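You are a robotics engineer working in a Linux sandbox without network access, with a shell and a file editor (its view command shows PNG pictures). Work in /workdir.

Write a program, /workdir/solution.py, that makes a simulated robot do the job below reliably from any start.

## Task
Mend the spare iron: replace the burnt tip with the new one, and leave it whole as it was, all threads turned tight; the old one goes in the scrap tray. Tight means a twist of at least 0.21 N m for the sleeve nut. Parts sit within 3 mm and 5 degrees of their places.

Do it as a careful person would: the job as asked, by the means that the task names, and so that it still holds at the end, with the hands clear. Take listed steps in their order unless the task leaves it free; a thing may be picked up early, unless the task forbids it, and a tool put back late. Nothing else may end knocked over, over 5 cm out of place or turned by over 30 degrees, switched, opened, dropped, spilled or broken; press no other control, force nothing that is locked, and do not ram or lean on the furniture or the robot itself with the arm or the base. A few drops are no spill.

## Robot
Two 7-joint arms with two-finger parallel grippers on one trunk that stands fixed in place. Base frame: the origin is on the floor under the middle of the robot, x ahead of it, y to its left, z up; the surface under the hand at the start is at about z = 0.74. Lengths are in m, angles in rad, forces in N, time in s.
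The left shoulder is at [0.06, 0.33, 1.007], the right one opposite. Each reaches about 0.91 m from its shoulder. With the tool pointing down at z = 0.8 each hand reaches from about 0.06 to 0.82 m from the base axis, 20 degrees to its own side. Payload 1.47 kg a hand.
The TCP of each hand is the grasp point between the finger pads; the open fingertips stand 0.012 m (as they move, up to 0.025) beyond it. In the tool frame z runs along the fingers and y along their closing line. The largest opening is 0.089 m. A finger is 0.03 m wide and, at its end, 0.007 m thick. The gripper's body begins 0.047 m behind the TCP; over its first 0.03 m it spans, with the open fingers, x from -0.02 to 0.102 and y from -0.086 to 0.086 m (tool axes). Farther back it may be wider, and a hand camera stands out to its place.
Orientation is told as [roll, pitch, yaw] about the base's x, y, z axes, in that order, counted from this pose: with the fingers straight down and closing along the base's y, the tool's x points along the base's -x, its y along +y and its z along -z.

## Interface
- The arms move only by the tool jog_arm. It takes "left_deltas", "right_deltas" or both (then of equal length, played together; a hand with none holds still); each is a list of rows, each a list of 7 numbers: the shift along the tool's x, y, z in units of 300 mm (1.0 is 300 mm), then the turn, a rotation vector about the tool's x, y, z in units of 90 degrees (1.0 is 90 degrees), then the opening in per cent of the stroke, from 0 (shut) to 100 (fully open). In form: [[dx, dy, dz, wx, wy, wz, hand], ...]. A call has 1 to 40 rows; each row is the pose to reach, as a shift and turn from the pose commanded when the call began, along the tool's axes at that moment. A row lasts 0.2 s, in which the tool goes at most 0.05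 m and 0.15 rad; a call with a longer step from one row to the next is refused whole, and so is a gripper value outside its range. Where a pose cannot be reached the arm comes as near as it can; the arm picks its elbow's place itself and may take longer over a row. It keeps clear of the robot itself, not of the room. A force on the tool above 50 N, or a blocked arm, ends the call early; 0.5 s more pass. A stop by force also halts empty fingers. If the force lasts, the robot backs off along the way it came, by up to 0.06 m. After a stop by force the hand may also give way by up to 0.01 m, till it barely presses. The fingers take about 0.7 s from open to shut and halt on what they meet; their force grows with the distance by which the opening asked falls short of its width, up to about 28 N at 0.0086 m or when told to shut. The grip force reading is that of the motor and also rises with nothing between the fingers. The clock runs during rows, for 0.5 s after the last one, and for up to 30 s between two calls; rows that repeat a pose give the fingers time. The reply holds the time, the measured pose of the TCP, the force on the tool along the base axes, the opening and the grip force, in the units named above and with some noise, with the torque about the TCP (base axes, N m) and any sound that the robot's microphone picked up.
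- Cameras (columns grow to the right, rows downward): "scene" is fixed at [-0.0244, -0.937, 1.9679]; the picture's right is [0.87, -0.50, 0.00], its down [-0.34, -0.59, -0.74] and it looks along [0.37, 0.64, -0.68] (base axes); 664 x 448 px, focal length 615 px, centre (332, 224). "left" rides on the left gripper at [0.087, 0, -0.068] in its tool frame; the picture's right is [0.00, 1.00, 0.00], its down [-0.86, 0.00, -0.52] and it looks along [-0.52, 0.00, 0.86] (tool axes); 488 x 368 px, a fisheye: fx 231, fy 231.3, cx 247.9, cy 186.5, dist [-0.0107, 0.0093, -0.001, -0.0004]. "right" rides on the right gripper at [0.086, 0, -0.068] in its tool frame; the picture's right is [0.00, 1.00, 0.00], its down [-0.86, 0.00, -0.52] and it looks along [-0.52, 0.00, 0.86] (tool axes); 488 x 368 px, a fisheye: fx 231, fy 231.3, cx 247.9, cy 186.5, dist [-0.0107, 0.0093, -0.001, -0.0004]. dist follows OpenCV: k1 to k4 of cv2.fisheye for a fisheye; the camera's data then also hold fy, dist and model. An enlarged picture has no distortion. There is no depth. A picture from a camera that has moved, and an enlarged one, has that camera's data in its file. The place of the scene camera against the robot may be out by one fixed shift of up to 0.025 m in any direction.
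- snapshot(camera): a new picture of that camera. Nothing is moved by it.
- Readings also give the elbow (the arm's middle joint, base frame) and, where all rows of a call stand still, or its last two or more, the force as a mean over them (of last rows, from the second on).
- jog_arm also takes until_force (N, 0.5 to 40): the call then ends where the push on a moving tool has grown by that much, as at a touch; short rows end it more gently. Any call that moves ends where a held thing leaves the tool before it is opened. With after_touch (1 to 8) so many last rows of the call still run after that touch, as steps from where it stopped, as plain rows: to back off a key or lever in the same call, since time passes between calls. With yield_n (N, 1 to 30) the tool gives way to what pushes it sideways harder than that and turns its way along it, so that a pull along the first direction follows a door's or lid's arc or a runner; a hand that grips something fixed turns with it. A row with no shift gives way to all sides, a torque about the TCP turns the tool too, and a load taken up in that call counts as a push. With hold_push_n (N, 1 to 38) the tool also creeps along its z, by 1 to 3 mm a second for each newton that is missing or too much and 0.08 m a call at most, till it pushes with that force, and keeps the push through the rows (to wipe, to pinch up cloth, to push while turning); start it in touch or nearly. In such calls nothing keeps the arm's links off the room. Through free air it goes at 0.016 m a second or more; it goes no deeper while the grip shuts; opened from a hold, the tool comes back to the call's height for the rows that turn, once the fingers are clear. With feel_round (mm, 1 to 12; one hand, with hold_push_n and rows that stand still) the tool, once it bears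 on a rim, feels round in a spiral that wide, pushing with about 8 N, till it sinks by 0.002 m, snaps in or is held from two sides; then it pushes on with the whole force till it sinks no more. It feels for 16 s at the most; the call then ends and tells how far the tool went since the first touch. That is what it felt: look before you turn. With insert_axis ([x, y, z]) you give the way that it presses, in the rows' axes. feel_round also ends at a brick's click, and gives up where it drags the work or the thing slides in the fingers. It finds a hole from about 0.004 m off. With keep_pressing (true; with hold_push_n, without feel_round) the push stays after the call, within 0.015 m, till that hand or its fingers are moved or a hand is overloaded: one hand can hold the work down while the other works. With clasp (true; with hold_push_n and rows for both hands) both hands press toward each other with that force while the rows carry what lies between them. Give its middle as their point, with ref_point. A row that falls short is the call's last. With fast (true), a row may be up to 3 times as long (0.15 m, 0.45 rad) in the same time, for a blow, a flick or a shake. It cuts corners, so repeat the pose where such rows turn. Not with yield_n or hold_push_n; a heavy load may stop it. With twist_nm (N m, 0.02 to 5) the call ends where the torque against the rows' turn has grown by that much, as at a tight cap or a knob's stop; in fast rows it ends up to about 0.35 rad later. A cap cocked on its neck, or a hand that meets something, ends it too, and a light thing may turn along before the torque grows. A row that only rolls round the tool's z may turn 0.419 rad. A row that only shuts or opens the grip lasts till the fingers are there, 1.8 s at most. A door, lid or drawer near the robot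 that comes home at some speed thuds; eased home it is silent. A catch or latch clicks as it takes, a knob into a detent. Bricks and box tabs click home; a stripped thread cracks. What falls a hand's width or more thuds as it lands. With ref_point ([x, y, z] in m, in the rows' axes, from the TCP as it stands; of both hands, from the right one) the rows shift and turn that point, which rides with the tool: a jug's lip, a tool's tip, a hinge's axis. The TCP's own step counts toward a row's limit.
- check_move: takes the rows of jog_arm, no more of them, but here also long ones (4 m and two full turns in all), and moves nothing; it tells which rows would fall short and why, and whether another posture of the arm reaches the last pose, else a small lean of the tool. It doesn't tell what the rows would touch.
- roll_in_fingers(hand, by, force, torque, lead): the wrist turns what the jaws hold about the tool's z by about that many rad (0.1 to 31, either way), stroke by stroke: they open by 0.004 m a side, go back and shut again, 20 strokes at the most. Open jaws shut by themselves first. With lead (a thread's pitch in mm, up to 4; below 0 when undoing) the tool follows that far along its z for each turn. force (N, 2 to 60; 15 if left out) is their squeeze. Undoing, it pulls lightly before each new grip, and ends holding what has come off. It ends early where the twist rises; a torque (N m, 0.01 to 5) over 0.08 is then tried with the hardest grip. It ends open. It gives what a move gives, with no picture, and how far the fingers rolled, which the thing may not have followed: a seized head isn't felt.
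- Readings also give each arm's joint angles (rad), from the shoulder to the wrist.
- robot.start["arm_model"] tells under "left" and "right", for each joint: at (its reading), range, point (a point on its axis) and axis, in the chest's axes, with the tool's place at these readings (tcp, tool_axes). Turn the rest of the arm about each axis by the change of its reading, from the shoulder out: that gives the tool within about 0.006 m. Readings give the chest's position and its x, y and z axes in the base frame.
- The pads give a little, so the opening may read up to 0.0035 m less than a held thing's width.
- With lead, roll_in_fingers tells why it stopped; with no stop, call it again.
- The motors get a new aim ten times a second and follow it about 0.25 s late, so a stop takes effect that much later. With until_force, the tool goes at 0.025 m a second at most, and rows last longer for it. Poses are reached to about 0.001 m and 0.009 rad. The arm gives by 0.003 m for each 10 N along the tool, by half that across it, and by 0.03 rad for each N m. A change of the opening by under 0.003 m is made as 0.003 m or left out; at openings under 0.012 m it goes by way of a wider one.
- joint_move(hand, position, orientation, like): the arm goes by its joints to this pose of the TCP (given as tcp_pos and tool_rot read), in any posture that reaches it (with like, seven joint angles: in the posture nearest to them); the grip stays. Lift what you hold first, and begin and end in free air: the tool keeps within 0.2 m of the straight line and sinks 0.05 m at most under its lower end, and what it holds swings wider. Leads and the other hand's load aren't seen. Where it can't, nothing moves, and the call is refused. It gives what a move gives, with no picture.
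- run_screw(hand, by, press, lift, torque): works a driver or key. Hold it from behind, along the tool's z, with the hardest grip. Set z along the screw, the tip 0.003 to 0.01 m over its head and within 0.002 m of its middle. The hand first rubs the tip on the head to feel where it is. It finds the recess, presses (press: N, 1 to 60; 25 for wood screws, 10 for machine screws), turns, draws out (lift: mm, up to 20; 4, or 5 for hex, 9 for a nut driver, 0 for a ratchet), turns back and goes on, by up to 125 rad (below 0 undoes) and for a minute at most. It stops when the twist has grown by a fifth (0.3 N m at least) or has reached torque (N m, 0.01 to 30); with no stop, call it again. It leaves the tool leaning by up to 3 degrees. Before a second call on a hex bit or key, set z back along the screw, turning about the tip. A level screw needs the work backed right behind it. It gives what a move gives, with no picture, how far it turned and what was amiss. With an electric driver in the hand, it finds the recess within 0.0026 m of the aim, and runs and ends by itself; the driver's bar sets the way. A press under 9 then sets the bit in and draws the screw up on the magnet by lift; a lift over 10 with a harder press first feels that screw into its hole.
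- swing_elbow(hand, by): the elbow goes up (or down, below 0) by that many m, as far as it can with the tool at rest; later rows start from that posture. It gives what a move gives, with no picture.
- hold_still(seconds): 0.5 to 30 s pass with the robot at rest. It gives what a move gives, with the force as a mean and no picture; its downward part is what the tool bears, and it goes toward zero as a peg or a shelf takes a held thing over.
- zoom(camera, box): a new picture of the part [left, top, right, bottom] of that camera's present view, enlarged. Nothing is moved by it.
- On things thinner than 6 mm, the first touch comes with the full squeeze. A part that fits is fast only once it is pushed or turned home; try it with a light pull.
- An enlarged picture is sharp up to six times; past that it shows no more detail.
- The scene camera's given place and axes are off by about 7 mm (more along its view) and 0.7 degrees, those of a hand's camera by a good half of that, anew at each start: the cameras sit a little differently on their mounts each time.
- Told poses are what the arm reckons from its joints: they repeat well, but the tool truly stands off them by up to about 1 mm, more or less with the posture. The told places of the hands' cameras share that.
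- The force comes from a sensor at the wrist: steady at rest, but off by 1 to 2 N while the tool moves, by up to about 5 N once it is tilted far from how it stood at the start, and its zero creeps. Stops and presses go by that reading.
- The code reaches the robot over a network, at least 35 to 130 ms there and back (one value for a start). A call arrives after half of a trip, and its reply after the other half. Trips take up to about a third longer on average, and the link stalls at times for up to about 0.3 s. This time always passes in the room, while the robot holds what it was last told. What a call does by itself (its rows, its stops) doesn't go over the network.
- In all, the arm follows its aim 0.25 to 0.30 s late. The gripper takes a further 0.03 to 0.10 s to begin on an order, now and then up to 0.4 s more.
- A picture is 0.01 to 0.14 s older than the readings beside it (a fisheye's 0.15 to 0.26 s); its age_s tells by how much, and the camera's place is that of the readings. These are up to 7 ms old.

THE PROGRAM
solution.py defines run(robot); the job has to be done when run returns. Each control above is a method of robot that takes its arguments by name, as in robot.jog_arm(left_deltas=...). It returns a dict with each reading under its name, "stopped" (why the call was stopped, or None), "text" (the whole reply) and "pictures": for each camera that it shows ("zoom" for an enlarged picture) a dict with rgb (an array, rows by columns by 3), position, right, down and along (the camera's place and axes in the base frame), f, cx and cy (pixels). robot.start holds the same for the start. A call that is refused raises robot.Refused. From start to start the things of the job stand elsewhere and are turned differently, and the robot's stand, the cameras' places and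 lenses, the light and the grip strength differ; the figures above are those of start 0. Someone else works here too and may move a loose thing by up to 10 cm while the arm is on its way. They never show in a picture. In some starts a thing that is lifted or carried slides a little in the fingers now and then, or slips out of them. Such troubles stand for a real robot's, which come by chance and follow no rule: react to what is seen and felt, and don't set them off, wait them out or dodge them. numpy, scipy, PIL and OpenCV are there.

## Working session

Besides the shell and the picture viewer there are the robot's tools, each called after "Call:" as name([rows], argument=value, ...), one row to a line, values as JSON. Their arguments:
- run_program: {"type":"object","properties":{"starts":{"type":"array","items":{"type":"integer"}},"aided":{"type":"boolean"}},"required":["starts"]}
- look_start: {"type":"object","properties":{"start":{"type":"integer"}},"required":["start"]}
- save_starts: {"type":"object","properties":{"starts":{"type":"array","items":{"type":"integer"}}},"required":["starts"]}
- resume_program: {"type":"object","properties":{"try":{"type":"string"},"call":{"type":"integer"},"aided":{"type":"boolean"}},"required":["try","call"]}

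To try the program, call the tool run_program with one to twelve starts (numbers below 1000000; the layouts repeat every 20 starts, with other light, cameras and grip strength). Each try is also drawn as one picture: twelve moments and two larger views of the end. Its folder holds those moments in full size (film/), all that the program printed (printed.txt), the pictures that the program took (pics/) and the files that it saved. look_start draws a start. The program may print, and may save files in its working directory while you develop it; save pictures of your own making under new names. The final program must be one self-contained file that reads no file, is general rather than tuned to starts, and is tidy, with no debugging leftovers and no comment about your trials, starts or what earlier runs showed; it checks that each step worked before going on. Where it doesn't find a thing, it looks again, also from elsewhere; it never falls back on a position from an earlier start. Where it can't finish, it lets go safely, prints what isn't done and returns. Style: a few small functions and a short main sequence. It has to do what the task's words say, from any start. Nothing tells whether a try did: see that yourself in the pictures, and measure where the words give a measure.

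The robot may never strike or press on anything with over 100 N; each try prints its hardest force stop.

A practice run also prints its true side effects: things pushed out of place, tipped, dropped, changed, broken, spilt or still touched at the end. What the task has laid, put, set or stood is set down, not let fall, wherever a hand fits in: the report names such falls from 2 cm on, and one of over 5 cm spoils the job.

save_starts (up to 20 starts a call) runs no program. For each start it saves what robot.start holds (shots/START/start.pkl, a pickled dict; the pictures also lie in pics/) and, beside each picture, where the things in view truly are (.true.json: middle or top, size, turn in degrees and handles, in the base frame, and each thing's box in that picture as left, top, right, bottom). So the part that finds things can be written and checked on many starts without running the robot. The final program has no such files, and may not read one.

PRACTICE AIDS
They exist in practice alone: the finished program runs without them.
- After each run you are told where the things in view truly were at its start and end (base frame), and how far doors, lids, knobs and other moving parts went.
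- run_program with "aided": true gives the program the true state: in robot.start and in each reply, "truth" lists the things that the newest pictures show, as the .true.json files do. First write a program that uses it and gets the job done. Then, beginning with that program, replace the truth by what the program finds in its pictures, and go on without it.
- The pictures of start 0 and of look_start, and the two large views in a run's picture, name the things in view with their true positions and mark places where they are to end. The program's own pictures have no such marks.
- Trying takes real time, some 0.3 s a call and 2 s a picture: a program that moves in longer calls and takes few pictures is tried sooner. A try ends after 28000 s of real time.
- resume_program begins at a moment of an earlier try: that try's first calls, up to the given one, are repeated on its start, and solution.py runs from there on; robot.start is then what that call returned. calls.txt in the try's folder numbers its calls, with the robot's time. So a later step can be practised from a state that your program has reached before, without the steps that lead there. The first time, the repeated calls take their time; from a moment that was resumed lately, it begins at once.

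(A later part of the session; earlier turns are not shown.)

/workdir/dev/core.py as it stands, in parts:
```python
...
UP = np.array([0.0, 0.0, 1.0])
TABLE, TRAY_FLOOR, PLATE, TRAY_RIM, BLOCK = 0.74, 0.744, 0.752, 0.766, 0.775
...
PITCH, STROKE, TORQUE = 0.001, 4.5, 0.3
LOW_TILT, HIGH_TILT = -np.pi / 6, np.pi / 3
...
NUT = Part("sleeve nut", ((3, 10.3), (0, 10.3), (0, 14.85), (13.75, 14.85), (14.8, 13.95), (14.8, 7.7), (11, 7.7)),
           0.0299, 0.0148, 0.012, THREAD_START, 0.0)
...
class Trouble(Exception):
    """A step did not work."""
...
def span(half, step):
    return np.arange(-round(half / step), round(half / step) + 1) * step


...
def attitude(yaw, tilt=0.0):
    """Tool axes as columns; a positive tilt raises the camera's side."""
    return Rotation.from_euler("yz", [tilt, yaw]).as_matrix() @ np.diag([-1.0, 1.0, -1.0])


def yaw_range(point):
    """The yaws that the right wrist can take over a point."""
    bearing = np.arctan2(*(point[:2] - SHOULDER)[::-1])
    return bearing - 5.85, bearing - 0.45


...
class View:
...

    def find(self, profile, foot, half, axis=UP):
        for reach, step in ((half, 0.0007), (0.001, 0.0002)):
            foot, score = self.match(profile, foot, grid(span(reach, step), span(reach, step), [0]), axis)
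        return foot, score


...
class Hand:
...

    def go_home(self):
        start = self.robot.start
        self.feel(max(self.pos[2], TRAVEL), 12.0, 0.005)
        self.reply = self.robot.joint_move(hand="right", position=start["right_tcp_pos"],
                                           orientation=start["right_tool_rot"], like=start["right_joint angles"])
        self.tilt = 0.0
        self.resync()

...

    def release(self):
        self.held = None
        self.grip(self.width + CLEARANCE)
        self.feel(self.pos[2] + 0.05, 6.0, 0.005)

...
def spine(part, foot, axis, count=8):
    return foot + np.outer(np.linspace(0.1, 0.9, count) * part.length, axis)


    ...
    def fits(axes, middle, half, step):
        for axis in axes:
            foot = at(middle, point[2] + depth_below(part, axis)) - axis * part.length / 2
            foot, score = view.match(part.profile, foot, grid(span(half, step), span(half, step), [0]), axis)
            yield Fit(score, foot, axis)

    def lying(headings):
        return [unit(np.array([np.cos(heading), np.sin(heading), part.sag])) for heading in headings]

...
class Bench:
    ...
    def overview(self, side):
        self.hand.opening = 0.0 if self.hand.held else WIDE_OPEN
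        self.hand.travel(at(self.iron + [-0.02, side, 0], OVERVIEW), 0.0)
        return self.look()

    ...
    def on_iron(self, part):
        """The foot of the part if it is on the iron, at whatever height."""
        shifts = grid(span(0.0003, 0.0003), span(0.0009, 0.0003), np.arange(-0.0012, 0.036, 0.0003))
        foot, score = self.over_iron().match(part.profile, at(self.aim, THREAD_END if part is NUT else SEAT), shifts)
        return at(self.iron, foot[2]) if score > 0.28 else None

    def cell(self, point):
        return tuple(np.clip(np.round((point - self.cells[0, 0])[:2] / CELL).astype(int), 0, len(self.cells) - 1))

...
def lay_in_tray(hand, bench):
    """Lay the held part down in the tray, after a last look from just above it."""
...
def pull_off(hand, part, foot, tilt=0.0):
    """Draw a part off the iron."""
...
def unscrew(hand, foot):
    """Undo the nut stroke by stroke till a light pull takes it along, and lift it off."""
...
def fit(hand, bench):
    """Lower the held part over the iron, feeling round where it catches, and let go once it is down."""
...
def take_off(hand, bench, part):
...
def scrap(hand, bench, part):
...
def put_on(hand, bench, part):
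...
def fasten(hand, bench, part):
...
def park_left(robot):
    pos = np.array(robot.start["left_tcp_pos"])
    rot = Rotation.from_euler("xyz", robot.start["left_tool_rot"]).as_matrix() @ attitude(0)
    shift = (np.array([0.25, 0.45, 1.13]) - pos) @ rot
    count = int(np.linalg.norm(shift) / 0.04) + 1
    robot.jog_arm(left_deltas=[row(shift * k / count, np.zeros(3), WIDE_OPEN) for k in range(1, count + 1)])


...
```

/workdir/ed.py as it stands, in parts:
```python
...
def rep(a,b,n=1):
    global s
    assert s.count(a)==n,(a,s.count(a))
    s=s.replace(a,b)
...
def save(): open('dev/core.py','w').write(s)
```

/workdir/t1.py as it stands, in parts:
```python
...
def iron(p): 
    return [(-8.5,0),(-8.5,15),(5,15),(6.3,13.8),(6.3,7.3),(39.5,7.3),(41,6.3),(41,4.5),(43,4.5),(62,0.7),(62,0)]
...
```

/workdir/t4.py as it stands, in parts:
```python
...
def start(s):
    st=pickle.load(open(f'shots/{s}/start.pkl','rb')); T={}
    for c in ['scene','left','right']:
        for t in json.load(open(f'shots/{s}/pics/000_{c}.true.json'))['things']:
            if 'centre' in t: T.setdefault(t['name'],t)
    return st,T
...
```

```bash
cd /workdir && sed -n 330,640p dev/core.py
```

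```text
    def misfit(x):
        views[0].fix[:6] = x[2:]
        errors = [(at(x, SEAT) - view.eye) @ view.axes.T - ray for view, ray in zip(views, seen)]
        errors = [(error - 0.85 * (error @ ray) * ray) / 0.0002 for error, ray in zip(errors, unit(np.array(seen)))]
        return np.concatenate([x[2:5] / 0.004, x[5:] / 0.007, *errors])

    fit = least_squares(misfit, np.r_[iron[:2], np.zeros(6)], x_scale=1e-3, loss="soft_l1", f_scale=2)
    return at(fit.x, SEAT), np.abs(misfit(fit.x)[6:]).max() * 0.0002


def feel_axis(hand, iron):
    """Pinch the nut from two sides in turn; the arm gives way toward where the axis truly is."""
    first = hand.yaw
    hover(hand, nut_grip(at(iron, THREAD_END), first))
    for yaw in first + np.array([0, 1, 1, 0]) * np.pi / 2:
        hand.move(at(iron, hand.pos[2]), yaw)
        grasp(hand, NUT, nut_grip(at(iron, THREAD_END), yaw), at(iron, THREAD_END))
        across = attitude(yaw)[:, 1]
        iron = iron + across * ((hand.measured()[0] - iron) @ across)
        hand.held = None
        hand.grip(NUT.width + CLEARANCE)
    return iron


def find_iron(hand):
    """The point on the iron's axis where the tip sits; calibrates the camera on it."""
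    for x, y in ((0.42, -0.05), (0.42, 0.14), (0.45, -0.3), (0.3, 0.0)):
        views = []
        for side in (-0.08, 0.08):
            hand.travel(np.array([x, y + side, OVERVIEW]), 0.0)
            views.append(hand.glance())
        for guess in iron_guesses(views):
            hand.travel(at(guess, 1.02), 0.0)
            close = [hand.zoom(guess + 0.01 * UP, 0.06)]
            guess, score = close[0].find(IRON, guess, 0.02)
            if score < 0.3:
                continue
            low, high = yaw_range(guess)
            for yaw in np.linspace(high, high - STROKE, 4):
                hand.move(at(guess, 0.93), yaw, rest=2)
                close.append(hand.zoom(guess + 0.02 * UP, 0.05))
            iron, error = calibrate(close, guess)
            if error < 0.001:
                hand.fix[6:] = feel_axis(hand, iron) - iron
                return iron + hand.fix[6:]
            hand.fix[:] = 0
    raise Trouble("the iron was not found")


def find_plate(grey, allowed, cells):
    """The three pegs of the stand, the grey rectangle that lies alone on the mat."""
    side = span(0.08, CELL)
    found = []
    for yaw in np.arange(0, np.pi, 0.06):
        turned = (side[:, None] + 1j * side) * np.exp(-1j * yaw)
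        beyond = np.maximum(np.abs(turned.real) - 0.06, np.abs(turned.imag) - 0.023)
        core, rim = beyond < 0, (beyond >= 0) & (beyond < 0.01)
        score = (cv2.filter2D((grey & allowed).astype(np.float32), -1, core / core.sum())
                 - cv2.filter2D(grey.astype(np.float32), -1, rim / rim.sum()))
        found.append((score.max(), cells.reshape(-1, 3)[score.argmax()], np.array([np.cos(yaw), np.sin(yaw), 0])))
    score, middle, along = max(found, key=lambda item: item[0])
    return [middle + along * peg for peg in (-0.04, 0, 0.04)] if score > 0.4 else []


def depth_below(part, axis):
    """How far a part reaches below its middle."""
    return part.length / 2 * abs(axis[2]) + part.width / 2 * np.hypot(*axis[:2])


def spine(part, foot, axis, count=8):
    return foot + np.outer(np.linspace(0.1, 0.9, count) * part.length, axis)


def identify(view, part, point):
    """The score, foot and axis with which a part rests near a point: lying, upright or upside down."""
    def fits(axes, middle, half, step):
        for axis in axes:
            foot = at(middle, point[2] + depth_below(part, axis)) - axis * part.length / 2
            foot, score = view.match(part.profile, foot, grid(span(half, step), span(half, step), [0]), axis)
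            yield Fit(score, foot, axis)

    def lying(headings):
        return [unit(np.array([np.cos(heading), np.sin(heading), part.sag])) for heading in headings]

    rough = sorted(fits(lying(np.arange(0, 2 * np.pi, 0.07)), point, 0.018, 0.0012), key=lambda fit: fit.score)
    found = list(fits([UP, -UP] if part in (NUT, SLEEVE) else [UP], point, 0.018, 0.0006))
    for _, foot, axis in rough[-4:]:
        found += fits(lying(np.arctan2(axis[1], axis[0]) + span(0.04, 0.02)), foot + axis * part.length / 2, 0.002, 0.0004)
    return max(found, key=lambda fit: fit.score)


def has_colour(view, part, fit, mat):
    """Whether the picture shows brass, burnt black or bright steel where the part would be."""
    across = unit(np.cross(fit.axis, [0.3, 0.5, 0.8]))
    ring = Rotation.from_rotvec(np.outer(np.arange(10) * np.pi / 5, fit.axis)).apply(0.4 * part.width * across)
    body = spine(part, fit.foot, fit.axis)[:5, None] + ring
    red, green, blue = colour = np.median(view.sample(view.light, body), (0, 1)) - mat
    if part is NUT:
        return green - blue > 0.25
    if part is OLD_TIP:
        return colour.mean() < -0.35 and red - blue < 0.75
    return green - blue < 0.25 and (part is SLEEVE or colour.mean() > -0.45)


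class Bench:
    """What is known of the bench: the iron, the bare mat, what is in the hand's way, and the loose parts."""

    def __init__(self, hand, iron):
        self.hand, self.iron, self.cells = hand, iron, sheet(iron, TABLE)
        self.range = np.linalg.norm(self.cells - at(iron, TABLE), axis=-1)
        self.places, self.failed, self.first_sights, self.scrapped = {}, [], [], False
        self.floor, low = self.range < 0.2, self.range < 0.06
        self.aim = self.over_iron().find(IRON, iron, 0.004)[0]
        for side in (-0.12, 0.06):
            self.first_sights.append((side, self.overview(side)))
            low |= self.bare | ndimage.binary_dilation(self.red, iterations=4)
        low = ndimage.binary_fill_holes(ndimage.binary_closing(np.pad(low, 8, "edge"), iterations=6))[8:-8, 8:-8]
        labels = ndimage.label(ndimage.binary_opening(low, np.ones((31, 31))))[0]
        self.floor = low & ndimage.binary_dilation(labels == labels[self.cell(iron)], iterations=12)
        tall = ~self.floor & (np.linalg.norm(self.cells[..., :2], axis=-1) > np.linalg.norm(iron[:2]))
        inward = ndimage.distance_transform_edt(tall) * CELL
        self.tall = np.concatenate([self.columns(tall & (inward > (z - 0.85) / 2), 5 if z < 0.85 else 10, [z])
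                                    for z in np.arange(TABLE + 0.01, 1.02, 0.033)])

    def columns(self, mask, every, heights):
        return np.concatenate([self.cells[::every, ::every][mask[::every, ::every]] + UP * (z - TABLE) for z in heights])

    def tint(self, view, z):
        """The hue at a height over the cells, counted from the mat's."""
        hue = cv2.GaussianBlur(view.sample(view.hue, sheet(self.iron, z)), (0, 0), 1.0)
        seen = view.sample(view.light, self.cells).mean(2) > 3
        return hue - np.median(hue[self.floor & seen], 0)

    def look(self):
        """Take in the mat, the tray and the low things from where the hand is."""
        view = self.view = self.hand.glance()
        self.bare = np.linalg.norm(self.tint(view, TABLE), axis=-1) < 0.065
        self.room = ndimage.distance_transform_edt(ndimage.binary_closing(self.bare)) * CELL
        tint = self.tint(view, TRAY_RIM - 0.004)
        self.red = ndimage.binary_closing(tint[..., 0] - tint[..., 1:].max(-1) > 0.6, iterations=5)
        self.red = ndimage.binary_opening(ndimage.binary_fill_holes(self.red), iterations=6)
        labels, count = ndimage.label(self.red)
        self.tray = None
        for k in range(count):
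            middle, size, _ = cv2.minAreaRect(self.cells[labels == k + 1, :2].astype(np.float32))
            if np.abs(np.sort(size) - [0.086, 0.122]).max() < 0.018:
                self.tray = at(middle, TRAY_FLOOR)
        block = (np.linalg.norm(self.tint(view, BLOCK), axis=-1) > 0.065) | (self.range < 0.025)
        block = ndimage.binary_opening(ndimage.binary_closing(block, iterations=3) & (self.range < 0.046), np.ones((15, 15)))
        low = ndimage.binary_erosion(self.floor & ~self.bare) & ~ndimage.binary_dilation(self.red, iterations=5)
        rim = self.red & ~ndimage.binary_erosion(self.red, iterations=2)
        self.clutter = self.columns(low, 3, [TABLE + 0.006])
        self.walls = np.concatenate([self.columns(rim, 1, [TRAY_RIM]), self.columns(block, 2, [BLOCK])])
        return view

    def overview(self, side):
        self.hand.opening = 0.0 if self.hand.held else WIDE_OPEN
        self.hand.travel(at(self.iron + [-0.02, side, 0], OVERVIEW), 0.0)
        return self.look()

    def over_iron(self):
        """A close picture of the iron, always from the same pose so that heights can be compared."""
        self.hand.travel(at(self.iron, TRAVEL), 0.0)
        return self.hand.zoom(self.iron + 0.025 * UP, 0.065)

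    def on_iron(self, part):
        """The foot of the part if it is on the iron, at whatever height."""
        shifts = grid(span(0.0003, 0.0003), span(0.0009, 0.0003), np.arange(-0.0012, 0.036, 0.0003))
        foot, score = self.over_iron().match(part.profile, at(self.aim, THREAD_END if part is NUT else SEAT), shifts)
        return at(self.iron, foot[2]) if score > 0.28 else None

    def cell(self, point):
        return tuple(np.clip(np.round((point - self.cells[0, 0])[:2] / CELL).astype(int), 0, len(self.cells) - 1))

    def obstacles(self, target=None):
        """Balls (x, y, z, radius, weight) of all that the hand should keep off."""
        clutter = self.clutter
        if target in self.places:
            image = self.view.cast(spine(target, *self.places[target]), TABLE)
            apart = np.linalg.norm(clutter[:, None, :2] - image[:, :2], axis=-1).min(1)
            clutter = clutter[apart > target.width / 2 + 0.007]
        points = [(clutter, 0.001, 3), (self.walls, 0, 10), (self.tall, 0.016, 2)]
        points += [(at(self.iron, 0) + np.outer(np.arange(*heights, 0.008), UP), radius, 30)
                   for heights, radius in (((0.783, 0.825), 0.015), ((0.838, 0.89), 0.006))]
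        points += [(spine(part, *place, 5), part.width / 2 + 0.002, 20) for part, place in self.places.items() if part != target]
        return np.concatenate([np.c_[some, np.tile(rest, (len(some), 1))] for some, *rest in points])

    def changes(self, before):
        """How much each cell of the floor has changed since an earlier view from the same pose."""
        cells, near = sheet(self.iron, TABLE + 0.007), np.ones((3, 3))
        now, then = (view.sample(view.light, cells) for view in (self.view, before))
        now -= cv2.resize(ndimage.median_filter((now - then)[::3, ::3], (11, 11, 1)), now.shape[:2])
        change = np.linalg.norm(now - np.clip(now, cv2.erode(then, near), cv2.dilate(then, near)), axis=-1)
        seen = ndimage.binary_erosion(cv2.erode(then.mean(2), near) > 2, iterations=2)
        change *= seen & ndimage.binary_dilation(self.floor, iterations=5)
        for point in self.view.cast(at(self.iron, 0) + np.outer(np.arange(0.82, 0.9, 0.01), UP), TABLE + 0.007):
            change[np.linalg.norm(cells - point, axis=-1) < 0.024] = 0
        return cv2.GaussianBlur(np.minimum(change, 0.3), (0, 0), 2.5)

    def recognise(self, part, point, change):
        """The part's fit near a point, with no score if colour, change or a better fit speak against it."""
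        close, mat = self.hand.zoom(point, 0.07), np.median(self.view.sample(self.view.light, self.cells)[self.bare], 0)

        def rate(kind):
            fit = identify(close, kind, point)
            changed = max(change[self.cell(p)] for p in self.view.cast(spine(kind, *fit[1:])[2:6], TABLE + 0.007))
            return fit._replace(score=fit.score * (changed > 0.06 and has_colour(close, kind, fit, mat)))

        fit = rate(part)
        for rival in (NUT, SLEEVE, OLD_TIP) if fit.score > 0.25 and part not in (NUT, OLD_TIP) else ():
            other = fit if rival is part else rate(rival)
            apart = np.linalg.norm((spine(part, *fit[1:]) - other.foot - other.axis * rival.length / 2)[:, :2], axis=1)
            if other.score * (1.5 if rival is NUT else 1) > fit.score and apart.min() < rival.width / 2:
                return fit._replace(score=0)
        return fit

    def sightings(self, part, before):
        """Fits of a part on the stand's pegs and wherever the bench has changed."""
        tint = np.linalg.norm(self.tint(self.view, PLATE), axis=-1)
        pegs = find_plate((tint > 0.065) & (tint < 0.25), self.floor, sheet(self.iron, PLATE))
        if pegs and part is NEW_TIP:
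            close = self.hand.zoom(pegs[1] + 0.02 * UP, 0.08)
            for foot, score in (close.find(part.profile, peg, 0.01) for peg in pegs):
                yield Fit(score, foot, UP)
        change = self.changes(before)
        for point in peaks(change, self.cells, 9, 0.026):
            if change[self.cell(point)] > 0.1:
                on_plate = any(np.linalg.norm((point - peg)[:2]) < 0.024 for peg in pegs)
                ground = TRAY_FLOOR if self.red[self.cell(point)] else PLATE if on_plate else TABLE
                yield self.recognise(part, at(point, ground), change)

    def search(self, part):
        """Look over the bench for a loose part and remember how it rests; tells whether it was found."""
        self.places.pop(part, None)
        best = Fit(0.25, None, None)
        for side, before in sorted(self.first_sights, key=lambda sight: abs(self.iron[1] + sight[0] - self.hand.pos[1])):
            self.overview(side)
            for fit in self.sightings(part, before):
                doubts = sum(np.linalg.norm((grip.tcp - fit.foot)[:2]) < 0.03 for grip in self.failed)
                best = max(best, fit._replace(score=fit.score - 0.03 * min(doubts, 3)), key=lambda fit: fit.score)
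                if best.score > 0.5:
                    break
            if best.score > 0.45:
                break
        if best.foot is not None:
            self.places[part] = best.foot, best.axis
        return part in self.places

    def spots(self):
        """Places on the bare mat with room for the fingers, the roomiest and nearest to the iron first."""
        reach = np.linalg.norm(self.cells[..., :2] - SHOULDER, axis=-1)
        usable = self.floor & (reach < 0.67) & (reach > 0.3) & (self.room > 0.035)
        score = np.where(usable, np.minimum(self.room, 0.07) - 0.2 * self.range, -1)
        return [spot for spot in peaks(score, self.cells, 8, 0.035) if usable[self.cell(spot)]]


def risk(grip, balls):
    """How near the hand comes to the obstacles."""
    gap = (grip.width + CLEARANCE) / 2
    # How far fingertips, fingers, linkage, body, plug, camera and wrist reach along the tool's -x, x, y and z.
    boxes = np.array([[0.015, 0.015, gap + 0.007, FINGER + 0.01], [0.015, 0.015, gap + 0.018, 0.012],
                      [0.02, 0.02, 0.066 + 0.45 * gap, -0.026], [0.038, 0.038, 0.05, -0.06],
                      [0.062, 0, 0.022, -0.08], [0, 0.118, 0.022, -0.068], [0.12, 0.045, 0.07, -0.2]])
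    balls = balls[np.linalg.norm(balls[:, :3] - grip.tcp, axis=1) < (0.36 if grip.tilt > 0 else 0.18)]
    x, y, z = ((balls[:, :3] - grip.tcp) @ attitude(grip.yaw, grip.tilt)).T
    beyond = (np.c_[-x, x, np.abs(y), z][:, None] - boxes).max(-1).min(1)
    costs = np.clip(1 - (beyond - balls[:, 3]) / 0.004, 0, 4) ** 2 * balls[:, 4]
    return costs.max(initial=0) + 0.01 * costs.sum()


def yaws_over(point, count=28):
    return np.linspace(*yaw_range(point), count)


def finger_depth(opening, tilt=0.0):
    """How far the fingers reach below the TCP; they draw back as they open."""
    return (FINGER - 9.6 * (opening / 2 - 0.008) ** 2) * np.cos(tilt) + 0.015 * abs(np.sin(tilt))


def headings(point, axis, quarter_turns):
    """The yaws in the wrist's range that put the camera on the axis's side, plus some quarter turns."""
    low, high = yaw_range(point)
    yaws = low + (np.arctan2(-axis[1], -axis[0]) + np.array(quarter_turns) * np.pi / 2 - low) % (2 * np.pi)
    return yaws[yaws < high + 0.2]


def turning_grips(part, foot, axis):
    """Grips from which a quarter turn brings a lying part upright, or one upside down onto its side."""
    middle = foot + axis * part.length / 2
    z = middle[2] - depth_below(part, axis) + finger_depth(part.width, LOW_TILT)
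    yaws, back = (yaws_over(foot, 10), part.width) if axis[2] < -0.9 else (headings(foot, axis, [0]), part.length)
    return [Grip(at(middle + attitude(yaw)[:, 0] * (0.027 - back / 2), z), yaw, LOW_TILT, part.width) for yaw in yaws]


def plain_grips(part, foot, axis):
    """Grips that take a part as it rests, each with the cost of choosing it."""
    middle = foot + axis * part.length / 2
    ground, shank = middle[2] - depth_below(part, axis), min(part.length / 2, 0.02)
    if axis[2] > 0.9:
        return [(Grip(foot + (part.grip + PINCH) * UP + attitude(yaw)[:, 0] * off, yaw, 0.0, part.width),
                 0.3 * abs(yaw) + 600 * abs(off)) for yaw in yaws_over(foot) for off in span(0.007, 0.007)]
    ways = [(middle, yaws_over(foot), part.width, 0.007, 4)] if axis[2] < -0.9 else [
        (foot + axis * shank, headings(foot, axis, [0, 2]), part.width, shank + 0.007, 4),
        (middle, headings(foot, axis, [1, 3]), part.length, 0.01, 12)]
    options = []
    for (centre, yaws, width, play, cost), tilt in product(ways, (0.0, LOW_TILT, -LOW_TILT)):
        for yaw, off, aside in product(yaws, span(max(play - 0.013 * bool(tilt), 0), 0.0035), (0, -0.005, 0.005)):
            pinch = attitude(yaw, tilt) @ [-0.011 * np.sign(tilt), 0, 0.021] + attitude(yaw) @ [off, aside, 0]
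            grip = Grip(at(centre - pinch, ground + finger_depth(width, tilt)), yaw, tilt, width)
            options.append((grip, cost + 200 * abs(off) + 800 * abs(aside) + 8 * bool(tilt)))
```

```bash
cd /workdir && sed -n 640,1000p dev/core.py
```

```text
            options.append((grip, cost + 200 * abs(off) + 800 * abs(aside) + 8 * bool(tilt)))
    return options


def choose(hand, bench, options, target=None):
    """The cheapest of (grip, cost, ...) that the arm reaches, minding obstacles and grips that have failed."""
    balls = bench.obstacles(target)

    def cost(option):
        grip = option[0]
        failures = sum(np.linalg.norm(grip.tcp - old.tcp) < 0.008 and abs(np.sin(grip.yaw - old.yaw)) < 0.4
                       and grip.tilt == old.tilt for old in bench.failed)
        return option[1] + risk(grip, balls) + 40 * failures

    for option in sorted(options, key=cost)[:40]:
        if hand.reaches(option[0]):
            return option
    raise Trouble("the arm does not reach there")


def hover(hand, grip):
    hand.opening = grip.width + CLEARANCE
    hand.travel(grip.tcp + 0.06 * UP, grip.yaw, grip.tilt)


def grasp(hand, part, grip, foot, axis=UP):
    """Come down round a part and shut the fingers on it; a fallen one is taken just off the ground."""
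    if axis[2] < 0.9:
        growth = finger_depth(grip.width, grip.tilt) - finger_depth(hand.opening, grip.tilt)
        above = hand.touch_down(grip.tcp[2] - growth)
        if above > 0.015:
            raise Trouble(f"the fingers met something on their way to the {part.name}")
        foot = foot + above * UP
        hand.move(hand.pos + (max(growth, 0) + 0.0012) * UP)
    elif hand.feel(grip.tcp[2], step=0.005):
        if hand.pos[2] > grip.tcp[2] + 0.005:
            raise Trouble(f"the fingers met something on their way to the {part.name}")
        hand.move(hand.pos + 0.0012 * UP)
    pos, rot = hand.measured()
    hand.width = hand.grip(0)
    if not -0.003 < hand.width - grip.width < 0.003 + 0.002 * (part is SLEEVE):
        hand.grip(grip.width + CLEARANCE)
        raise Trouble(f"the fingers did not get the {part.name}")
    hand.held, hand.hold = part, ((foot + axis * part.length / 2 - pos) @ rot * [1, 0, 1], axis @ rot)


def pick(hand, bench, part, turn=0):
    """Take a loose part; the higher turn is, the sooner a fallen one is taken so that it can be turned up."""
    if part not in bench.places and not bench.search(part):
        raise Trouble(f"the {part.name} was not found")
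    foot, axis = bench.places[part]
    options = [(grip, cost * max(turn, 1)) for grip, cost in plain_grips(part, foot, axis)]
    options += [(grip, 0) for grip in turning_grips(part, foot, axis) if turn and axis[2] < 0.9]
    try:
        grip, _ = choose(hand, bench, options, part)
    finally:
        del bench.places[part]
    bench.failed.append(grip)
    hover(hand, grip)
    seen, score = hand.zoom(foot + axis * min(part.length / 2, 0.025), 0.045).find(part.profile, foot, 0.006, axis)
    if score < (0.33 if axis[2] > 0.9 else 0.15):
        raise Trouble(f"the {part.name} is not where it was")
    foot, grip = seen, grip._replace(tcp=grip.tcp + seen - foot)
    hand.move(at(grip.tcp, hand.pos[2]))
    grasp(hand, part, grip, foot, axis)
    bench.failed.pop()
    hand.feel(hand.pos[2] + 0.02, 12.0, 0.004)
    return axis[2] > 0.9


def placing(hand, spot, yaw, tilt):
    """The grip that sets the held part down on a spot, and its foot and axis there."""
    offset, axis = (attitude(yaw, tilt) @ vector for vector in hand.hold)
    middle = spot + depth_below(hand.held, axis) * UP
    middle[2] = max(middle[2], spot[2] + finger_depth(hand.width, tilt) + offset[2])
    return Grip(middle - offset, yaw, tilt, hand.width), middle - axis * hand.held.length / 2, axis


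def set_down(hand, bench, grip, foot, axis):
    """Lower the held part till it bears and let go; one that was turned over is looked for anew when needed."""
    bench.failed.append(grip)
    hand.travel(grip.tcp + 0.06 * UP, grip.yaw, grip.tilt)
    hand.move(at(grip.tcp, hand.pos[2]))
    above = hand.touch_down(grip.tcp[2])
    if above > 0.018:
        hand.hold = hand.hold[0] - above * UP @ hand.rot, hand.hold[1]
        raise Trouble(f"the {hand.held.name} has slid in the fingers, or something is in its way")
    bench.failed.pop()
    if axis[2] > 0.9 and not grip.tilt:
        bench.places[hand.held] = at(foot, TABLE), UP
    hand.release()


def park(hand, bench):
    """Put the held part on the mat, standing or lying flat, and as nearly upright as the grip allows."""
    part, tilts = hand.held, (0.0, LOW_TILT, -LOW_TILT, HIGH_TILT)
    rises = np.array([(attitude(0, tilt) @ hand.hold[1])[2] for tilt in tilts])
    tilt = tilts[np.argmax(np.round(rises) - 3 * np.round(np.abs(np.sin(2 * np.arcsin(0.999 * rises)))))]
    if hand.pos[2] < 0.9:
        hand.move(at(hand.pos, TRAVEL))
    bench.look()
    if not bench.spots():
        bench.overview(-0.05)
    balls, options = bench.obstacles(), []
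    for rank, spot in enumerate(bench.spots()):
        for yaw in yaws_over(spot, 19):
            grip, foot, axis = placing(hand, spot, yaw, tilt)
            later = [0] if axis[2] > 0.9 else [risk(other, balls) for other in turning_grips(part, foot, axis)]
            options.append((grip, min(later, default=99) + 0.4 * rank + 0.3 * abs(yaw - hand.yaw), foot, axis))
    grip, _, foot, axis = choose(hand, bench, options)
    set_down(hand, bench, grip, foot, axis)


def lay_in_tray(hand, bench):
    """Lay the held part down in the tray, after a last look from just above it."""
    for side in (0.06, -0.12, 0.12, 0.0):
        if bench.tray is None:
            bench.overview(side)
            continue
        tray, options = bench.tray, []
        for yaw, tilt in product(yaws_over(tray), (0.0, LOW_TILT, -LOW_TILT)):
            grip, foot, axis = placing(hand, tray, yaw, tilt)
            fall = (foot + axis * hand.held.length / 2 - tray)[2]
            options.append((grip, 1000 * fall + 8 * bool(tilt) + 0.3 * abs(yaw - hand.yaw)))
        grip, _ = choose(hand, bench, options)
        hand.travel(at(grip.tcp, TRAVEL), grip.yaw)
        bench.look()
        if bench.tray is not None and np.linalg.norm(bench.tray - tray) < 0.015:
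            return set_down(hand, bench, *placing(hand, bench.tray, grip.yaw, grip.tilt))
    raise Trouble("the tray was not found")


def pull_off(hand, part, foot, tilt=0.0):
    """Draw a part off the iron."""
    yaw = np.mean(yaw_range(foot)) if tilt else np.clip(hand.yaw, *yaw_range(foot))
    grip = Grip(foot + part.grip * UP - PINCH * attitude(yaw, tilt)[:, 2], yaw, tilt, part.width)
    hover(hand, grip)
    grasp(hand, part, grip, foot)
    if hand.feel(hand.pos[2] + 0.07, 12.0, 0.004):
        hand.release()
        raise Trouble(f"the {part.name} does not come off")


def nut_grip(foot, yaw):
    """As deep a grip as leaves the palm clear of the iron's point."""
    return Grip(at(foot, max(foot[2] + NUT.grip + PINCH, SEAT + 0.0195)), yaw, 0.0, NUT.width)


def unscrew(hand, foot):
    """Undo the nut stroke by stroke till a light pull takes it along, and lift it off."""
    yaw, rise = yaw_range(foot)[1] - STROKE, STROKE / (2 * np.pi) * PITCH
    hover(hand, nut_grip(foot, yaw))
    for _ in range(16):
        grasp(hand, NUT, nut_grip(foot, yaw), foot)
        hand.roll(-STROKE, -rise)
        foot = at(foot, min(foot[2] + rise, max(foot[2], THREAD_START)))
        if foot[2] > THREAD_START - 0.002 and not hand.feel(hand.pos[2] + 0.006, 5.0, 0.001):
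            if not hand.feel(hand.pos[2] + 0.07, 12.0, 0.004):
                return
            hand.feel(nut_grip(foot, yaw).tcp[2])
        hand.held = None
        hand.grip(NUT.width + 0.009)
        hand.move(at(foot, hand.pos[2]), yaw)
    raise Trouble("the nut does not come off")


def fit(hand, bench):
    """Lower the held part over the iron, feeling round where it catches, and let go once it is down."""
    part, yaw = hand.held, np.clip(hand.yaw, *yaw_range(bench.iron))
    tcp = at(bench.iron, part.seat + part.length / 2) - attitude(yaw) @ hand.hold[0]
    hand.travel(at(tcp, TRAVEL), yaw)
    hand.move(at(tcp, TRAVEL - 0.01), rest=1)
    for tolerance in (0.003, 0.003, 0.028, 0.028):
        hand.feel(tcp[2] - 0.004)
        if hand.pos[2] < tcp[2] + tolerance:
            return hand.release()
        hand.jog([(np.zeros(3), np.zeros(3))] * 3, hold_push_n=6, feel_round=4)
    hand.feel(TRAVEL, 12.0, 0.005)
    raise Trouble(f"the {part.name} does not go on")


def tighten(hand):
    """Turn the nut home; it is tight when the full torque is met twice running."""
    for _ in range(2):
        hand.reply = hand.robot.roll_in_fingers(hand="right", by=2.0, force=30, torque=TORQUE, lead=PITCH * 1000)
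        hand.resync()
        if "rose to the torque" not in (hand.reply["stopped"] or ""):
            return False
    return True


def screw_on(hand, foot):
    """Run the nut down with a light grip, then tighten it."""
    grip = nut_grip(foot, yaw_range(foot)[1])
    hover(hand, grip)
    grasp(hand, NUT, grip, foot)
    hand.held = None
    for _ in range(15):
        hand.grip(NUT.width - 0.004)
        if hand.roll(STROKE, STROKE / (2 * np.pi) * PITCH, twist_nm=0.12) and tighten(hand):
            return hand.release()
        hand.grip(NUT.width + 0.009)
        hand.move(at(foot, max(hand.pos[2], SEAT + 0.0195)), grip.yaw)
    raise Trouble("the nut does not get tight")


def take_off(hand, bench, part):
    foot = bench.on_iron(part)
    if foot is None:
        return True
    if part is NUT:
        unscrew(hand, foot)
    else:
        pull_off(hand, part, foot)
    park(hand, bench)


def scrap(hand, bench, part):
    foot = bench.on_iron(part)
    if foot is not None:
        pull_off(hand, part, foot, HIGH_TILT)
    elif not bench.search(part):
        pick(hand, bench, SLEEVE)
        raise Trouble(f"the {part.name} is not in sight; it may stick in the sleeve")
    elif bench.scrapped and ndimage.binary_erosion(bench.red, iterations=2)[bench.cell(spine(part, *bench.places[part])[3])]:
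        return True
    else:
        bench.scrapped = len(bench.failed) > 2
        pick(hand, bench, part)
    if hand.width > 2 * part.width:
        return park(hand, bench)
    bench.scrapped = False
    lay_in_tray(hand, bench)
    bench.scrapped = True


def put_on(hand, bench, part):
    foot = bench.on_iron(part)
    if foot is not None and foot[2] < part.seat + 0.003:
        return True
    if foot is not None:
        pull_off(hand, part, foot)
    else:
        for turn in range(1, 7):
            if pick(hand, bench, part, turn):
                break
            park(hand, bench)
        else:
            raise Trouble(f"the {part.name} does not stay upright")
    fit(hand, bench)


def fasten(hand, bench, part):
    foot = put_on(hand, bench, part) and bench.on_iron(part)
    if foot is None:
        return False
    screw_on(hand, foot)
    foot = bench.on_iron(part)
    if foot is not None and foot[2] > THREAD_END + 0.0025:
        unscrew(hand, foot)
        raise Trouble("the nut was tight before it was home")
    return foot is not None


def let_go(hand, bench):
    """Get the hand up and empty, with anything it holds put down on the mat."""
    hand.feel(max(hand.pos[2], min(hand.pos[2] + 0.08, TRAVEL)), 12.0, 0.005)
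    if hand.held:
        park(hand, bench)


def insist(step, hand, bench, part, attempts=10):
    """Repeat a step till it sees that its work is done; tells whether it came to that."""
    upset = False
    for _ in range(attempts):
        try:
            if upset:
                let_go(hand, bench)
            upset = False
            if step(hand, bench, part):
                return True
        except (Trouble, hand.robot.Refused) as trouble:
            print(trouble)
            upset = True
    return False


def park_left(robot):
    pos = np.array(robot.start["left_tcp_pos"])
    rot = Rotation.from_euler("xyz", robot.start["left_tool_rot"]).as_matrix() @ attitude(0)
    shift = (np.array([0.25, 0.45, 1.13]) - pos) @ rot
    count = int(np.linalg.norm(shift) / 0.04) + 1
    robot.jog_arm(left_deltas=[row(shift * k / count, np.zeros(3), WIDE_OPEN) for k in range(1, count + 1)])


def run(robot):
    steps = [(take_off, NUT), (take_off, SLEEVE), (scrap, OLD_TIP), (put_on, NEW_TIP), (put_on, SLEEVE), (fasten, NUT)]
    hand = Hand(robot)
    try:
        park_left(robot)
        bench = Bench(hand, find_iron(hand))
        bench.search(NEW_TIP)
        while steps and insist(steps[0][0], hand, bench, steps[0][1]):
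            steps.pop(0)
        let_go(hand, bench)
        hand.travel(at(hand.pos, OVERVIEW))
    except (Trouble, robot.Refused) as trouble:
        print(trouble)
    left = ", ".join(f"{step.__name__.replace('_', ' ')} the {part.name}" for step, part in steps)
    print(f"Not done: {left}." if steps else "The iron has its new tip and is tight.")
```

```bash
cd /workdir && cp dev/core.py dev/core_v4.py && awk 'length>120{print FILENAME": "FNR": "length}' dev/core.py; python -m pyflakes dev/core.py 2>&1 | head; cat ed.py; cat build.sh; cat brief.sh; cat res.sh; ls dev; for c in TABLE TRAY_FLOOR PLATE TRAY_RIM BLOCK SEAT THREAD_END THREAD_START TRAVEL OVERVIEW SHOULDER FINGER PINCH CLEARANCE WIDE_OPEN PITCH STROKE TORQUE LOW_TILT HIGH_TILT CELL; do echo $c $(grep -cw $c dev/core.py); done
```

```text
dev/core.py: 418: 123
dev/core.py: 456: 121
dev/core.py: 479: 125
dev/core.py: 515: 129
dev/core.py: 566: 121
dev/core.py: 864: 125
python3.13: No module named pyflakes
s=open('dev/core.py').read()
def rep(a,b,n=1):
    global s
    assert s.count(a)==n,(a,s.count(a))
    s=s.replace(a,b)
def block(start,end,new):
    global s
    i=s.index(start); j=s.index(end,i)
    s=s[:i]+new+s[j:]
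def save(): open('dev/core.py','w').write(s)
(cat dev/core.py; echo "_CFG=${1:-0}"; cat dev/hooks.py) > solution.py && python -m py_compile solution.py && python -m pyflakes dev/core.py 2>/dev/null
# brief log of a run: troubles, drops, places and the truth after them
grep -E '^(###|!!|   PLACE|>> (pick|park|fit|lay_in|screw_on|pull_off|let_go)|<< choose|      TRUE (leaflet|black|power|scrap|tip stand)|Trace)|left the tool' runs/$1/log.txt | tail -n +6 | sed -e 's/.*left the tool.*/   REAL SLIP/' | cut -c1-${2:-110}
# troubles of all starts of a run
for d in runs/$1_start*; do echo "== $d"; grep -E '^(###|!! (take_off|scrap|put_on|fasten|let_go|find_iron)|   PLACE|Trace)|left the tool' $d/log.txt | tail -n +2 | sed -e 's/.*left the tool.*/   REAL SLIP/' | cut -c1-${2:-100} | uniq | head -${3:-14}; done
base.py
core.py
core_v1.py
core_v2.py
core_v3.py
core_v4.py
exp1.py
exp2.py
exp3.py
exp4.py
hooks.py
vis.py
TABLE 14
TRAY_FLOOR 3
PLATE 4
TRAY_RIM 3
BLOCK 3
SEAT 9
THREAD_END 5
THREAD_START 4
TRAVEL 12
OVERVIEW 4
SHOULDER 3
FINGER 3
PINCH 4
CLEARANCE 7
WIDE_OPEN 4
PITCH 4
STROKE 5
TORQUE 2
LOW_TILT 6
HIGH_TILT 3
CELL 6
```

```bash
cd /workdir && cat dev/hooks.py 2>/dev/null | head -120; sh brief.sh runs/025_* 2>/dev/null | head -5; ls runs | tail -12
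```

```text
# ---------------- development hooks ----------------
import time as _time, traceback as _tb, functools as _ft, pickle as _pk
_LOG = open('log.txt', 'w', buffering=1)
_N = [0]
_SHOW = ('new tip', 'burnt tip', 'tip sleeve', 'sleeve nut', 'tip stand', 'scrap tray', 'leaflet', 'black test lead', 'power supply')
_W = {'new tip': .0107, 'burnt tip': .0107, 'tip sleeve': .0145, 'sleeve nut': .0299}
def _log(*a): print(*a, file=_LOG)
def _fmt(v):
    if isinstance(v, np.ndarray): return str(v.round(4).tolist()) if v.size < 10 else 'arr'
    if isinstance(v, Part): return v.name
    if isinstance(v, (float, np.floating)): return f'{v:.4g}'
    if isinstance(v, (tuple, list)): return '(' + ','.join(_fmt(x) for x in v[:4]) + ')'
    if isinstance(v, (int, str, bool, np.bool_, type(None))): return str(v)
    return '.'
class _Spy:
    def __init__(s, r):
        s._r = r; s.start = r.start; s.Refused = r.Refused; s.seen = {}; s.inhand = None
        if 'right' not in s.start['pictures']: s.start = {**s.start, 'pictures': r.snapshot(camera='right')['pictures']}
    def __getattr__(s, name):
        def call(**kw):
            _N[0] += 1
            r = getattr(s._r, name)(**kw)
            o = {k: v for k, v in kw.items() if not k.endswith('deltas')}
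            rows = kw.get('right_deltas')
            if 'right_tcp_pos' in r:
                _log(f" #{_N[0]} {name[:4]} t{r['clock']:.0f}", f"n{len(rows)} g{rows[-1][6]:.0f}" if rows else '', o or '', 'p', *r['right_tcp_pos'], 'r', *r['right_tool_rot'], 'F', *r.get('right_mean force', r['right_contact_force']), 'T', r['right_torque'][2], 'w', r['right_gripper_width'], r['right_grasp_force'], 'q7', r['right_joint angles'][6], ('| ' + r['stopped'][:110]) if r['stopped'] else '',
                     *[l[:150] for l in r['text'].split('\n') if not l.startswith(('clock', 'left_', 'right', 'chest', 'stopped'))])
            else:
                _log(f" #{_N[0]} {name}", o, r['text'][:90].replace('\n', ' / ') if name == 'check_move' else '')
                for p in r.get('pictures', {}).values(): _pk.dump({**p, 'truth': r.get('truth')}, open(f'p{_N[0]:03d}.pkl', 'wb'))
            for t in r.get('truth') or []:
                if t['name'] in _SHOW and 'centre' in t:
                    c = np.array(t['centre']); tag = 'TRUE'
                    if 'right_tcp_pos' not in r:
                        if s.inhand == t['name']: continue
                    elif t['name'] in _SHOW[:4] and np.linalg.norm(c - r['right_tcp_pos']) < 0.035 and r['right_grasp_force'] > 15 and abs(r['right_gripper_width'] - _W[t['name']]) < 0.003:
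                        c = ((c - r['right_tcp_pos']) @ Rotation.from_euler('xyz', r['right_tool_rot']).as_matrix() @ attitude(0)).round(4); tag = 'HELD'; s.inhand = t['name']
                    elif s.inhand == t['name']: s.inhand = None
                    now = np.array([*c, t.get('tilt', 0) / 1500]); old = s.seen.get((tag, t['name']))
                    if old is None or np.abs(now - old).max() > 0.0018:
                        _log('     ', tag, t['name'], c.tolist(), 'tilt', t.get('tilt', 0), 'yaw', t.get('yaw')); s.seen[tag, t['name']] = now
            return r
        return call
def _wrap(f, name):
    @_ft.wraps(f)
    def g(*a, **k):
        loud = name not in _QUIET
        if loud: _log('>>', name, *[x for x in map(_fmt, a) if x != '.'])
        try: r = f(*a, **k)
        except Trouble as e: _log('!!', name, e); raise
        if r is not None: _log('<<', name, _fmt(r), _fmt(a[0][0].fix) if name == 'calibrate' else '')
        return r
    return g
_QUIET = ('find', 'recognise', 'identify', 'calibrate', 'choose', 'is_burnt', 'changes', 'on_iron')
for _n in 'find_iron feel_axis calibrate choose pick pull_off park unscrew scrap fit screw_on tighten take_off put_on fasten on_iron lay_in_tray let_go'.split():
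    if _n in globals(): globals()[_n] = _wrap(globals()[_n], _n)
for _c, _ns in ((View, 'find'), (Bench, 'search on_iron recognise')):
    for _n in _ns.split():
        if hasattr(_c, _n): setattr(_c, _n, _wrap(getattr(_c, _n), _n))
_match = View.match
def _m(self, profile, foot, shifts, axis=UP):
    r = _match(self, profile, foot, shifts, axis)
    if len(shifts) > 1000 and np.ptp(shifts[:, 2]) > 0.03:
        _log('   ONIRON', profile[1][1], _fmt(r))
    return r
View.match = _m
_DROPS = int(_CFG)
_move = Hand.move
_left = {}
def _mv(self, pos, yaw=None, tilt=None, **k):
    if _DROPS and self.held and max(self.pos[2], pos[2]) > 0.94 and np.linalg.norm(pos - self.pos) > 0.05 and _left.get(self.held.name, 0) < 1 and _RNG.random() < 0.1 * _DROPS:
        _left[self.held.name] = 1
        f = np.clip(_RNG.uniform(-0.15, 1.15), 0.001, 1); _move(self, self.pos + (pos - self.pos) * f, tilt=self.tilt + _RNG.choice([0, 0.25, -0.25]) * (self.pos[2] > 0.94 and pos[2] > 0.94))
        part, self.held = self.held, None
        self.grip(self.width + 0.012); _log('### DROPPED', part.name); self.held = part; self.grip(0)
    return _move(self, pos, yaw, tilt, **k)
Hand.move = _mv
_search = Bench.search
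def _s(self, part):
    r = _search(self, part); _log('   PLACE', part.name, _fmt(self.places.get(part))); return r
Bench.search = _s
_run = run
def run(robot):
    global _RNG; _RNG = np.random.default_rng(int(robot.start['pictures']['right']['rgb'].sum()))
    try: _run(_Spy(robot))
    except Exception: _tb.print_exc(); _log(_tb.format_exc())
023_start33
023_start34
023_start35
024_start35
025_start35
025_start36
025_start37
025_start38
025_start39
025_start40
025_start41
025_start42
```

```bash
cd /workdir && cat > /tmp/e1.py <<'EOF'
exec(open('ed.py').read())
rep('''        found += fits(lying(np.arctan2(axis[1], axis[0]) + span(0.04, 0.02)), foot + axis * part.length / 2, 0.002, 0.0004)
''','''        nearby = lying(np.arctan2(axis[1], axis[0]) + span(0.04, 0.02))
        found += fits(nearby, foot + axis * part.length / 2, 0.002, 0.0004)
''')
rep('''        return np.concatenate([self.cells[::every, ::every][mask[::every, ::every]] + UP * (z - TABLE) for z in heights])
''','''        """Points at some heights over every so many of the masked cells."""
        feet = self.cells[::every, ::every][mask[::every, ::every]]
        return np.concatenate([feet + UP * (z - TABLE) for z in heights])
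''')
rep('''        block = ndimage.binary_opening(ndimage.binary_closing(block, iterations=3) & (self.range < 0.046), np.ones((15, 15)))
''','''        block = ndimage.binary_closing(block, iterations=3) & (self.range < 0.046)
        block = ndimage.binary_opening(block, np.ones((15, 15)))
''')
rep('''        points += [(spine(part, *place, 5), part.width / 2 + 0.002, 20) for part, place in self.places.items() if part != target]
''','''        points += [(spine(part, *place, 5), part.width / 2 + 0.002, 20)
                   for part, place in self.places.items() if part != target]
''')
rep('''        for side, before in sorted(self.first_sights, key=lambda sight: abs(self.iron[1] + sight[0] - self.hand.pos[1])):
''','''        here = self.hand.pos[1] - self.iron[1]
        for side, before in sorted(self.first_sights, key=lambda sight: abs(sight[0] - here)):
''')
rep('''    elif bench.scrapped and ndimage.binary_erosion(bench.red, iterations=2)[bench.cell(spine(part, *bench.places[part])[3])]:
''','''    elif bench.scrapped and bench.in_tray(part):
''')
rep('''    def spots(self):
''','''    def in_tray(self, part):
        return ndimage.binary_erosion(self.red, iterations=2)[self.cell(spine(part, *self.places[part])[3])]

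    def spots(self):
''')
rep('''def park(hand, bench):
    """Put the held part on the mat, standing or lying flat, and as nearly upright as the grip allows."""
    part, tilts = hand.held, (0.0, LOW_TILT, -LOW_TILT, HIGH_TILT)
    rises = np.array([(attitude(0, tilt) @ hand.hold[1])[2] for tilt in tilts])
    tilt = tilts[np.argmax(np.round(rises) - 3 * np.round(np.abs(np.sin(2 * np.arcsin(0.999 * rises)))))]
''','''def resting_tilt(hand):
    """The tilt of the hand that brings the held part upright, or else flat, or else upside down."""
    def merit(tilt):
        rise = (attitude(0, tilt) @ hand.hold[1])[2]
        slanted = 0.26 < abs(rise) < 0.966
        return not slanted, round(rise)

    return max((0.0, LOW_TILT, -LOW_TILT, HIGH_TILT), key=merit)


def park(hand, bench):
    """Put the held part on the mat where it can be taken again."""
    part, tilt = hand.held, resting_tilt(hand)
''')
save()
EOF
python /tmp/e1.py && awk 'length>120{print FILENAME": "FNR": "length}' dev/core.py; python - <<'EOF'
import ast,collections
src=open('/workdir/dev/core.py').read()
t=ast.parse(src)
# unused locals / functions / attributes
names=collections.Counter(n.id for n in ast.walk(t) if isinstance(n,ast.Name) and isinstance(n.ctx,ast.Load))
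attrs=collections.Counter(n.attr for n in ast.walk(t) if isinstance(n,ast.Attribute) and isinstance(n.ctx,ast.Load))
for f in ast.walk(t):
    if isinstance(f,ast.FunctionDef):
        if not names[f.name] and not attrs[f.name]: print('unused func',f.name)
        st={n.id for n in ast.walk(f) if isinstance(n,ast.Name) and isinstance(n.ctx,ast.Store)}|{a.arg for a in f.args.args}
        ld={n.id for n in ast.walk(f) if isinstance(n,ast.Name) and isinstance(n.ctx,ast.Load)}
        if st-ld-{'_'}: print(f.name,st-ld-{'_'})
        if not ast.get_docstring(f): print('   nodoc',f.name,f.end_lineno-f.lineno+1)
print({n.attr for n in ast.walk(t) if isinstance(n,ast.Attribute) and isinstance(n.ctx,ast.Store)}-set(attrs))
EOF
```

```text
   nodoc unit 2
   nodoc span 2
   nodoc grid 2
   nodoc at 2
find_iron {'low'}
   nodoc spine 2
   nodoc yaws_over 2
   nodoc hover 3
   nodoc take_off 9
   nodoc scrap 17
   nodoc put_on 14
   nodoc fasten 10
   nodoc park_left 6
unused func run
   nodoc run 15
unused func __init__
   nodoc __init__ 11
   nodoc axes 2
   nodoc eye 2
   nodoc sample 3
   nodoc find 4
unused func __init__
   nodoc __init__ 9
   nodoc measured 3
   nodoc go_home 7
   nodoc grip 4
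   nodoc release 4
   nodoc glance 2
   nodoc misfit 5
   nodoc fits 5
   nodoc lying 2
unused func __init__
   nodoc __init__ 16
   nodoc overview 4
   nodoc cell 2
   nodoc in_tray 2
   nodoc cost 5
   nodoc merit 4
   nodoc rate 4
set()
```

```bash
cd /workdir && cat > /tmp/e2.py <<'EOF'
exec(open('ed.py').read())
rep('''            low, high = yaw_range(guess)
            for yaw in np.linspace(high, high - STROKE, 4):
''','''            for yaw in yaw_range(guess)[1] - np.linspace(0, STROKE, 4):
''')
rep('''def take_off(hand, bench, part):
''','''def take_off(hand, bench, part):
    """Take a part off the iron and park it; done when the iron is seen without it."""
''')
rep('''def scrap(hand, bench, part):
''','''def scrap(hand, bench, part):
    """Bring a part from the iron, or from where it fell, to the tray; done when it is seen lying there."""
''')
rep('''def put_on(hand, bench, part):
''','''def put_on(hand, bench, part):
    """Fetch a part, stand it up if it has fallen and fit it; done when it is seen seated on the iron."""
''')
rep('''def fasten(hand, bench, part):
''','''def fasten(hand, bench, part):
    """Put the nut on and screw it down; done when it is tight and seen at the thread's end."""
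''')
rep('''def park_left(robot):
''','''def park_left(robot):
    """Take the idle arm out of the way."""
''')
rep('''    def go_home(self):
''','''    def go_home(self):
        """Back to the pose and posture of the start."""
''')
rep('''def spine(part, foot, axis, count=8):
''','''def spine(part, foot, axis, count=8):
    """Points along a part's axis."""
''')
rep('''    def find(self, profile, foot, half, axis=UP):
''','''    def find(self, profile, foot, half, axis=UP):
        """The best match on the foot's level, within half of it."""
''')
rep('''    def overview(self, side):
''','''    def overview(self, side):
        """Look from high up, some way to the side of the iron."""
''')
rep('''    def release(self):
''','''    def release(self):
        """Let go and draw the fingers up."""
''')
rep('''    if foot is None:
        return True
    if part is NUT:
        unscrew(hand, foot)
    else:
        pull_off(hand, part, foot)
    park(hand, bench)
''','''    if foot is None:
        return True
    if part is NUT:
        unscrew(hand, foot)
    else:
        pull_off(hand, part, foot)
    park(hand, bench)
    return False
''')
rep('''    if hand.width > 2 * part.width:
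        return park(hand, bench)
    bench.scrapped = False
    lay_in_tray(hand, bench)
    bench.scrapped = True
''','''    if hand.width > 2 * part.width:
        park(hand, bench)
        return False
    bench.scrapped = False
    lay_in_tray(hand, bench)
    bench.scrapped = True
    return False
''')
rep('''            raise Trouble(f"the {part.name} does not stay upright")
    fit(hand, bench)
''','''            raise Trouble(f"the {part.name} does not stay upright")
    fit(hand, bench)
    return False
''')
save()
EOF
python /tmp/e2.py && awk 'length>120{print FILENAME": "FNR": "length}' dev/core.py; cp dev/core.py solution.py && python -m py_compile solution.py && sed -n '/^def fasten/,/^def let_go/p' solution.py
```

```text
def fasten(hand, bench, part):
    """Put the nut on and screw it down; done when it is tight and seen at the thread's end."""
    foot = put_on(hand, bench, part) and bench.on_iron(part)
    if foot is None:
        return False
    screw_on(hand, foot)
    foot = bench.on_iron(part)
    if foot is not None and foot[2] > THREAD_END + 0.0025:
        unscrew(hand, foot)
        raise Trouble("the nut was tight before it was home")
    return foot is not None


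def let_go(hand, bench):
```

```bash
cd /workdir && cat > /tmp/e3.py <<'EOF'
exec(open('ed.py').read())
rep('''    foot = put_on(hand, bench, part) and bench.on_iron(part)
''','''    foot = bench.on_iron(part) if put_on(hand, bench, part) else None
''')
save()
EOF
python /tmp/e3.py; cp dev/core.py solution.py && python -m py_compile solution.py && cp dev/core.py dev/core_v5.py; md5sum solution.py
```

```text
5b95f5d5ad12449558974915e6cdeb0d  solution.py
```

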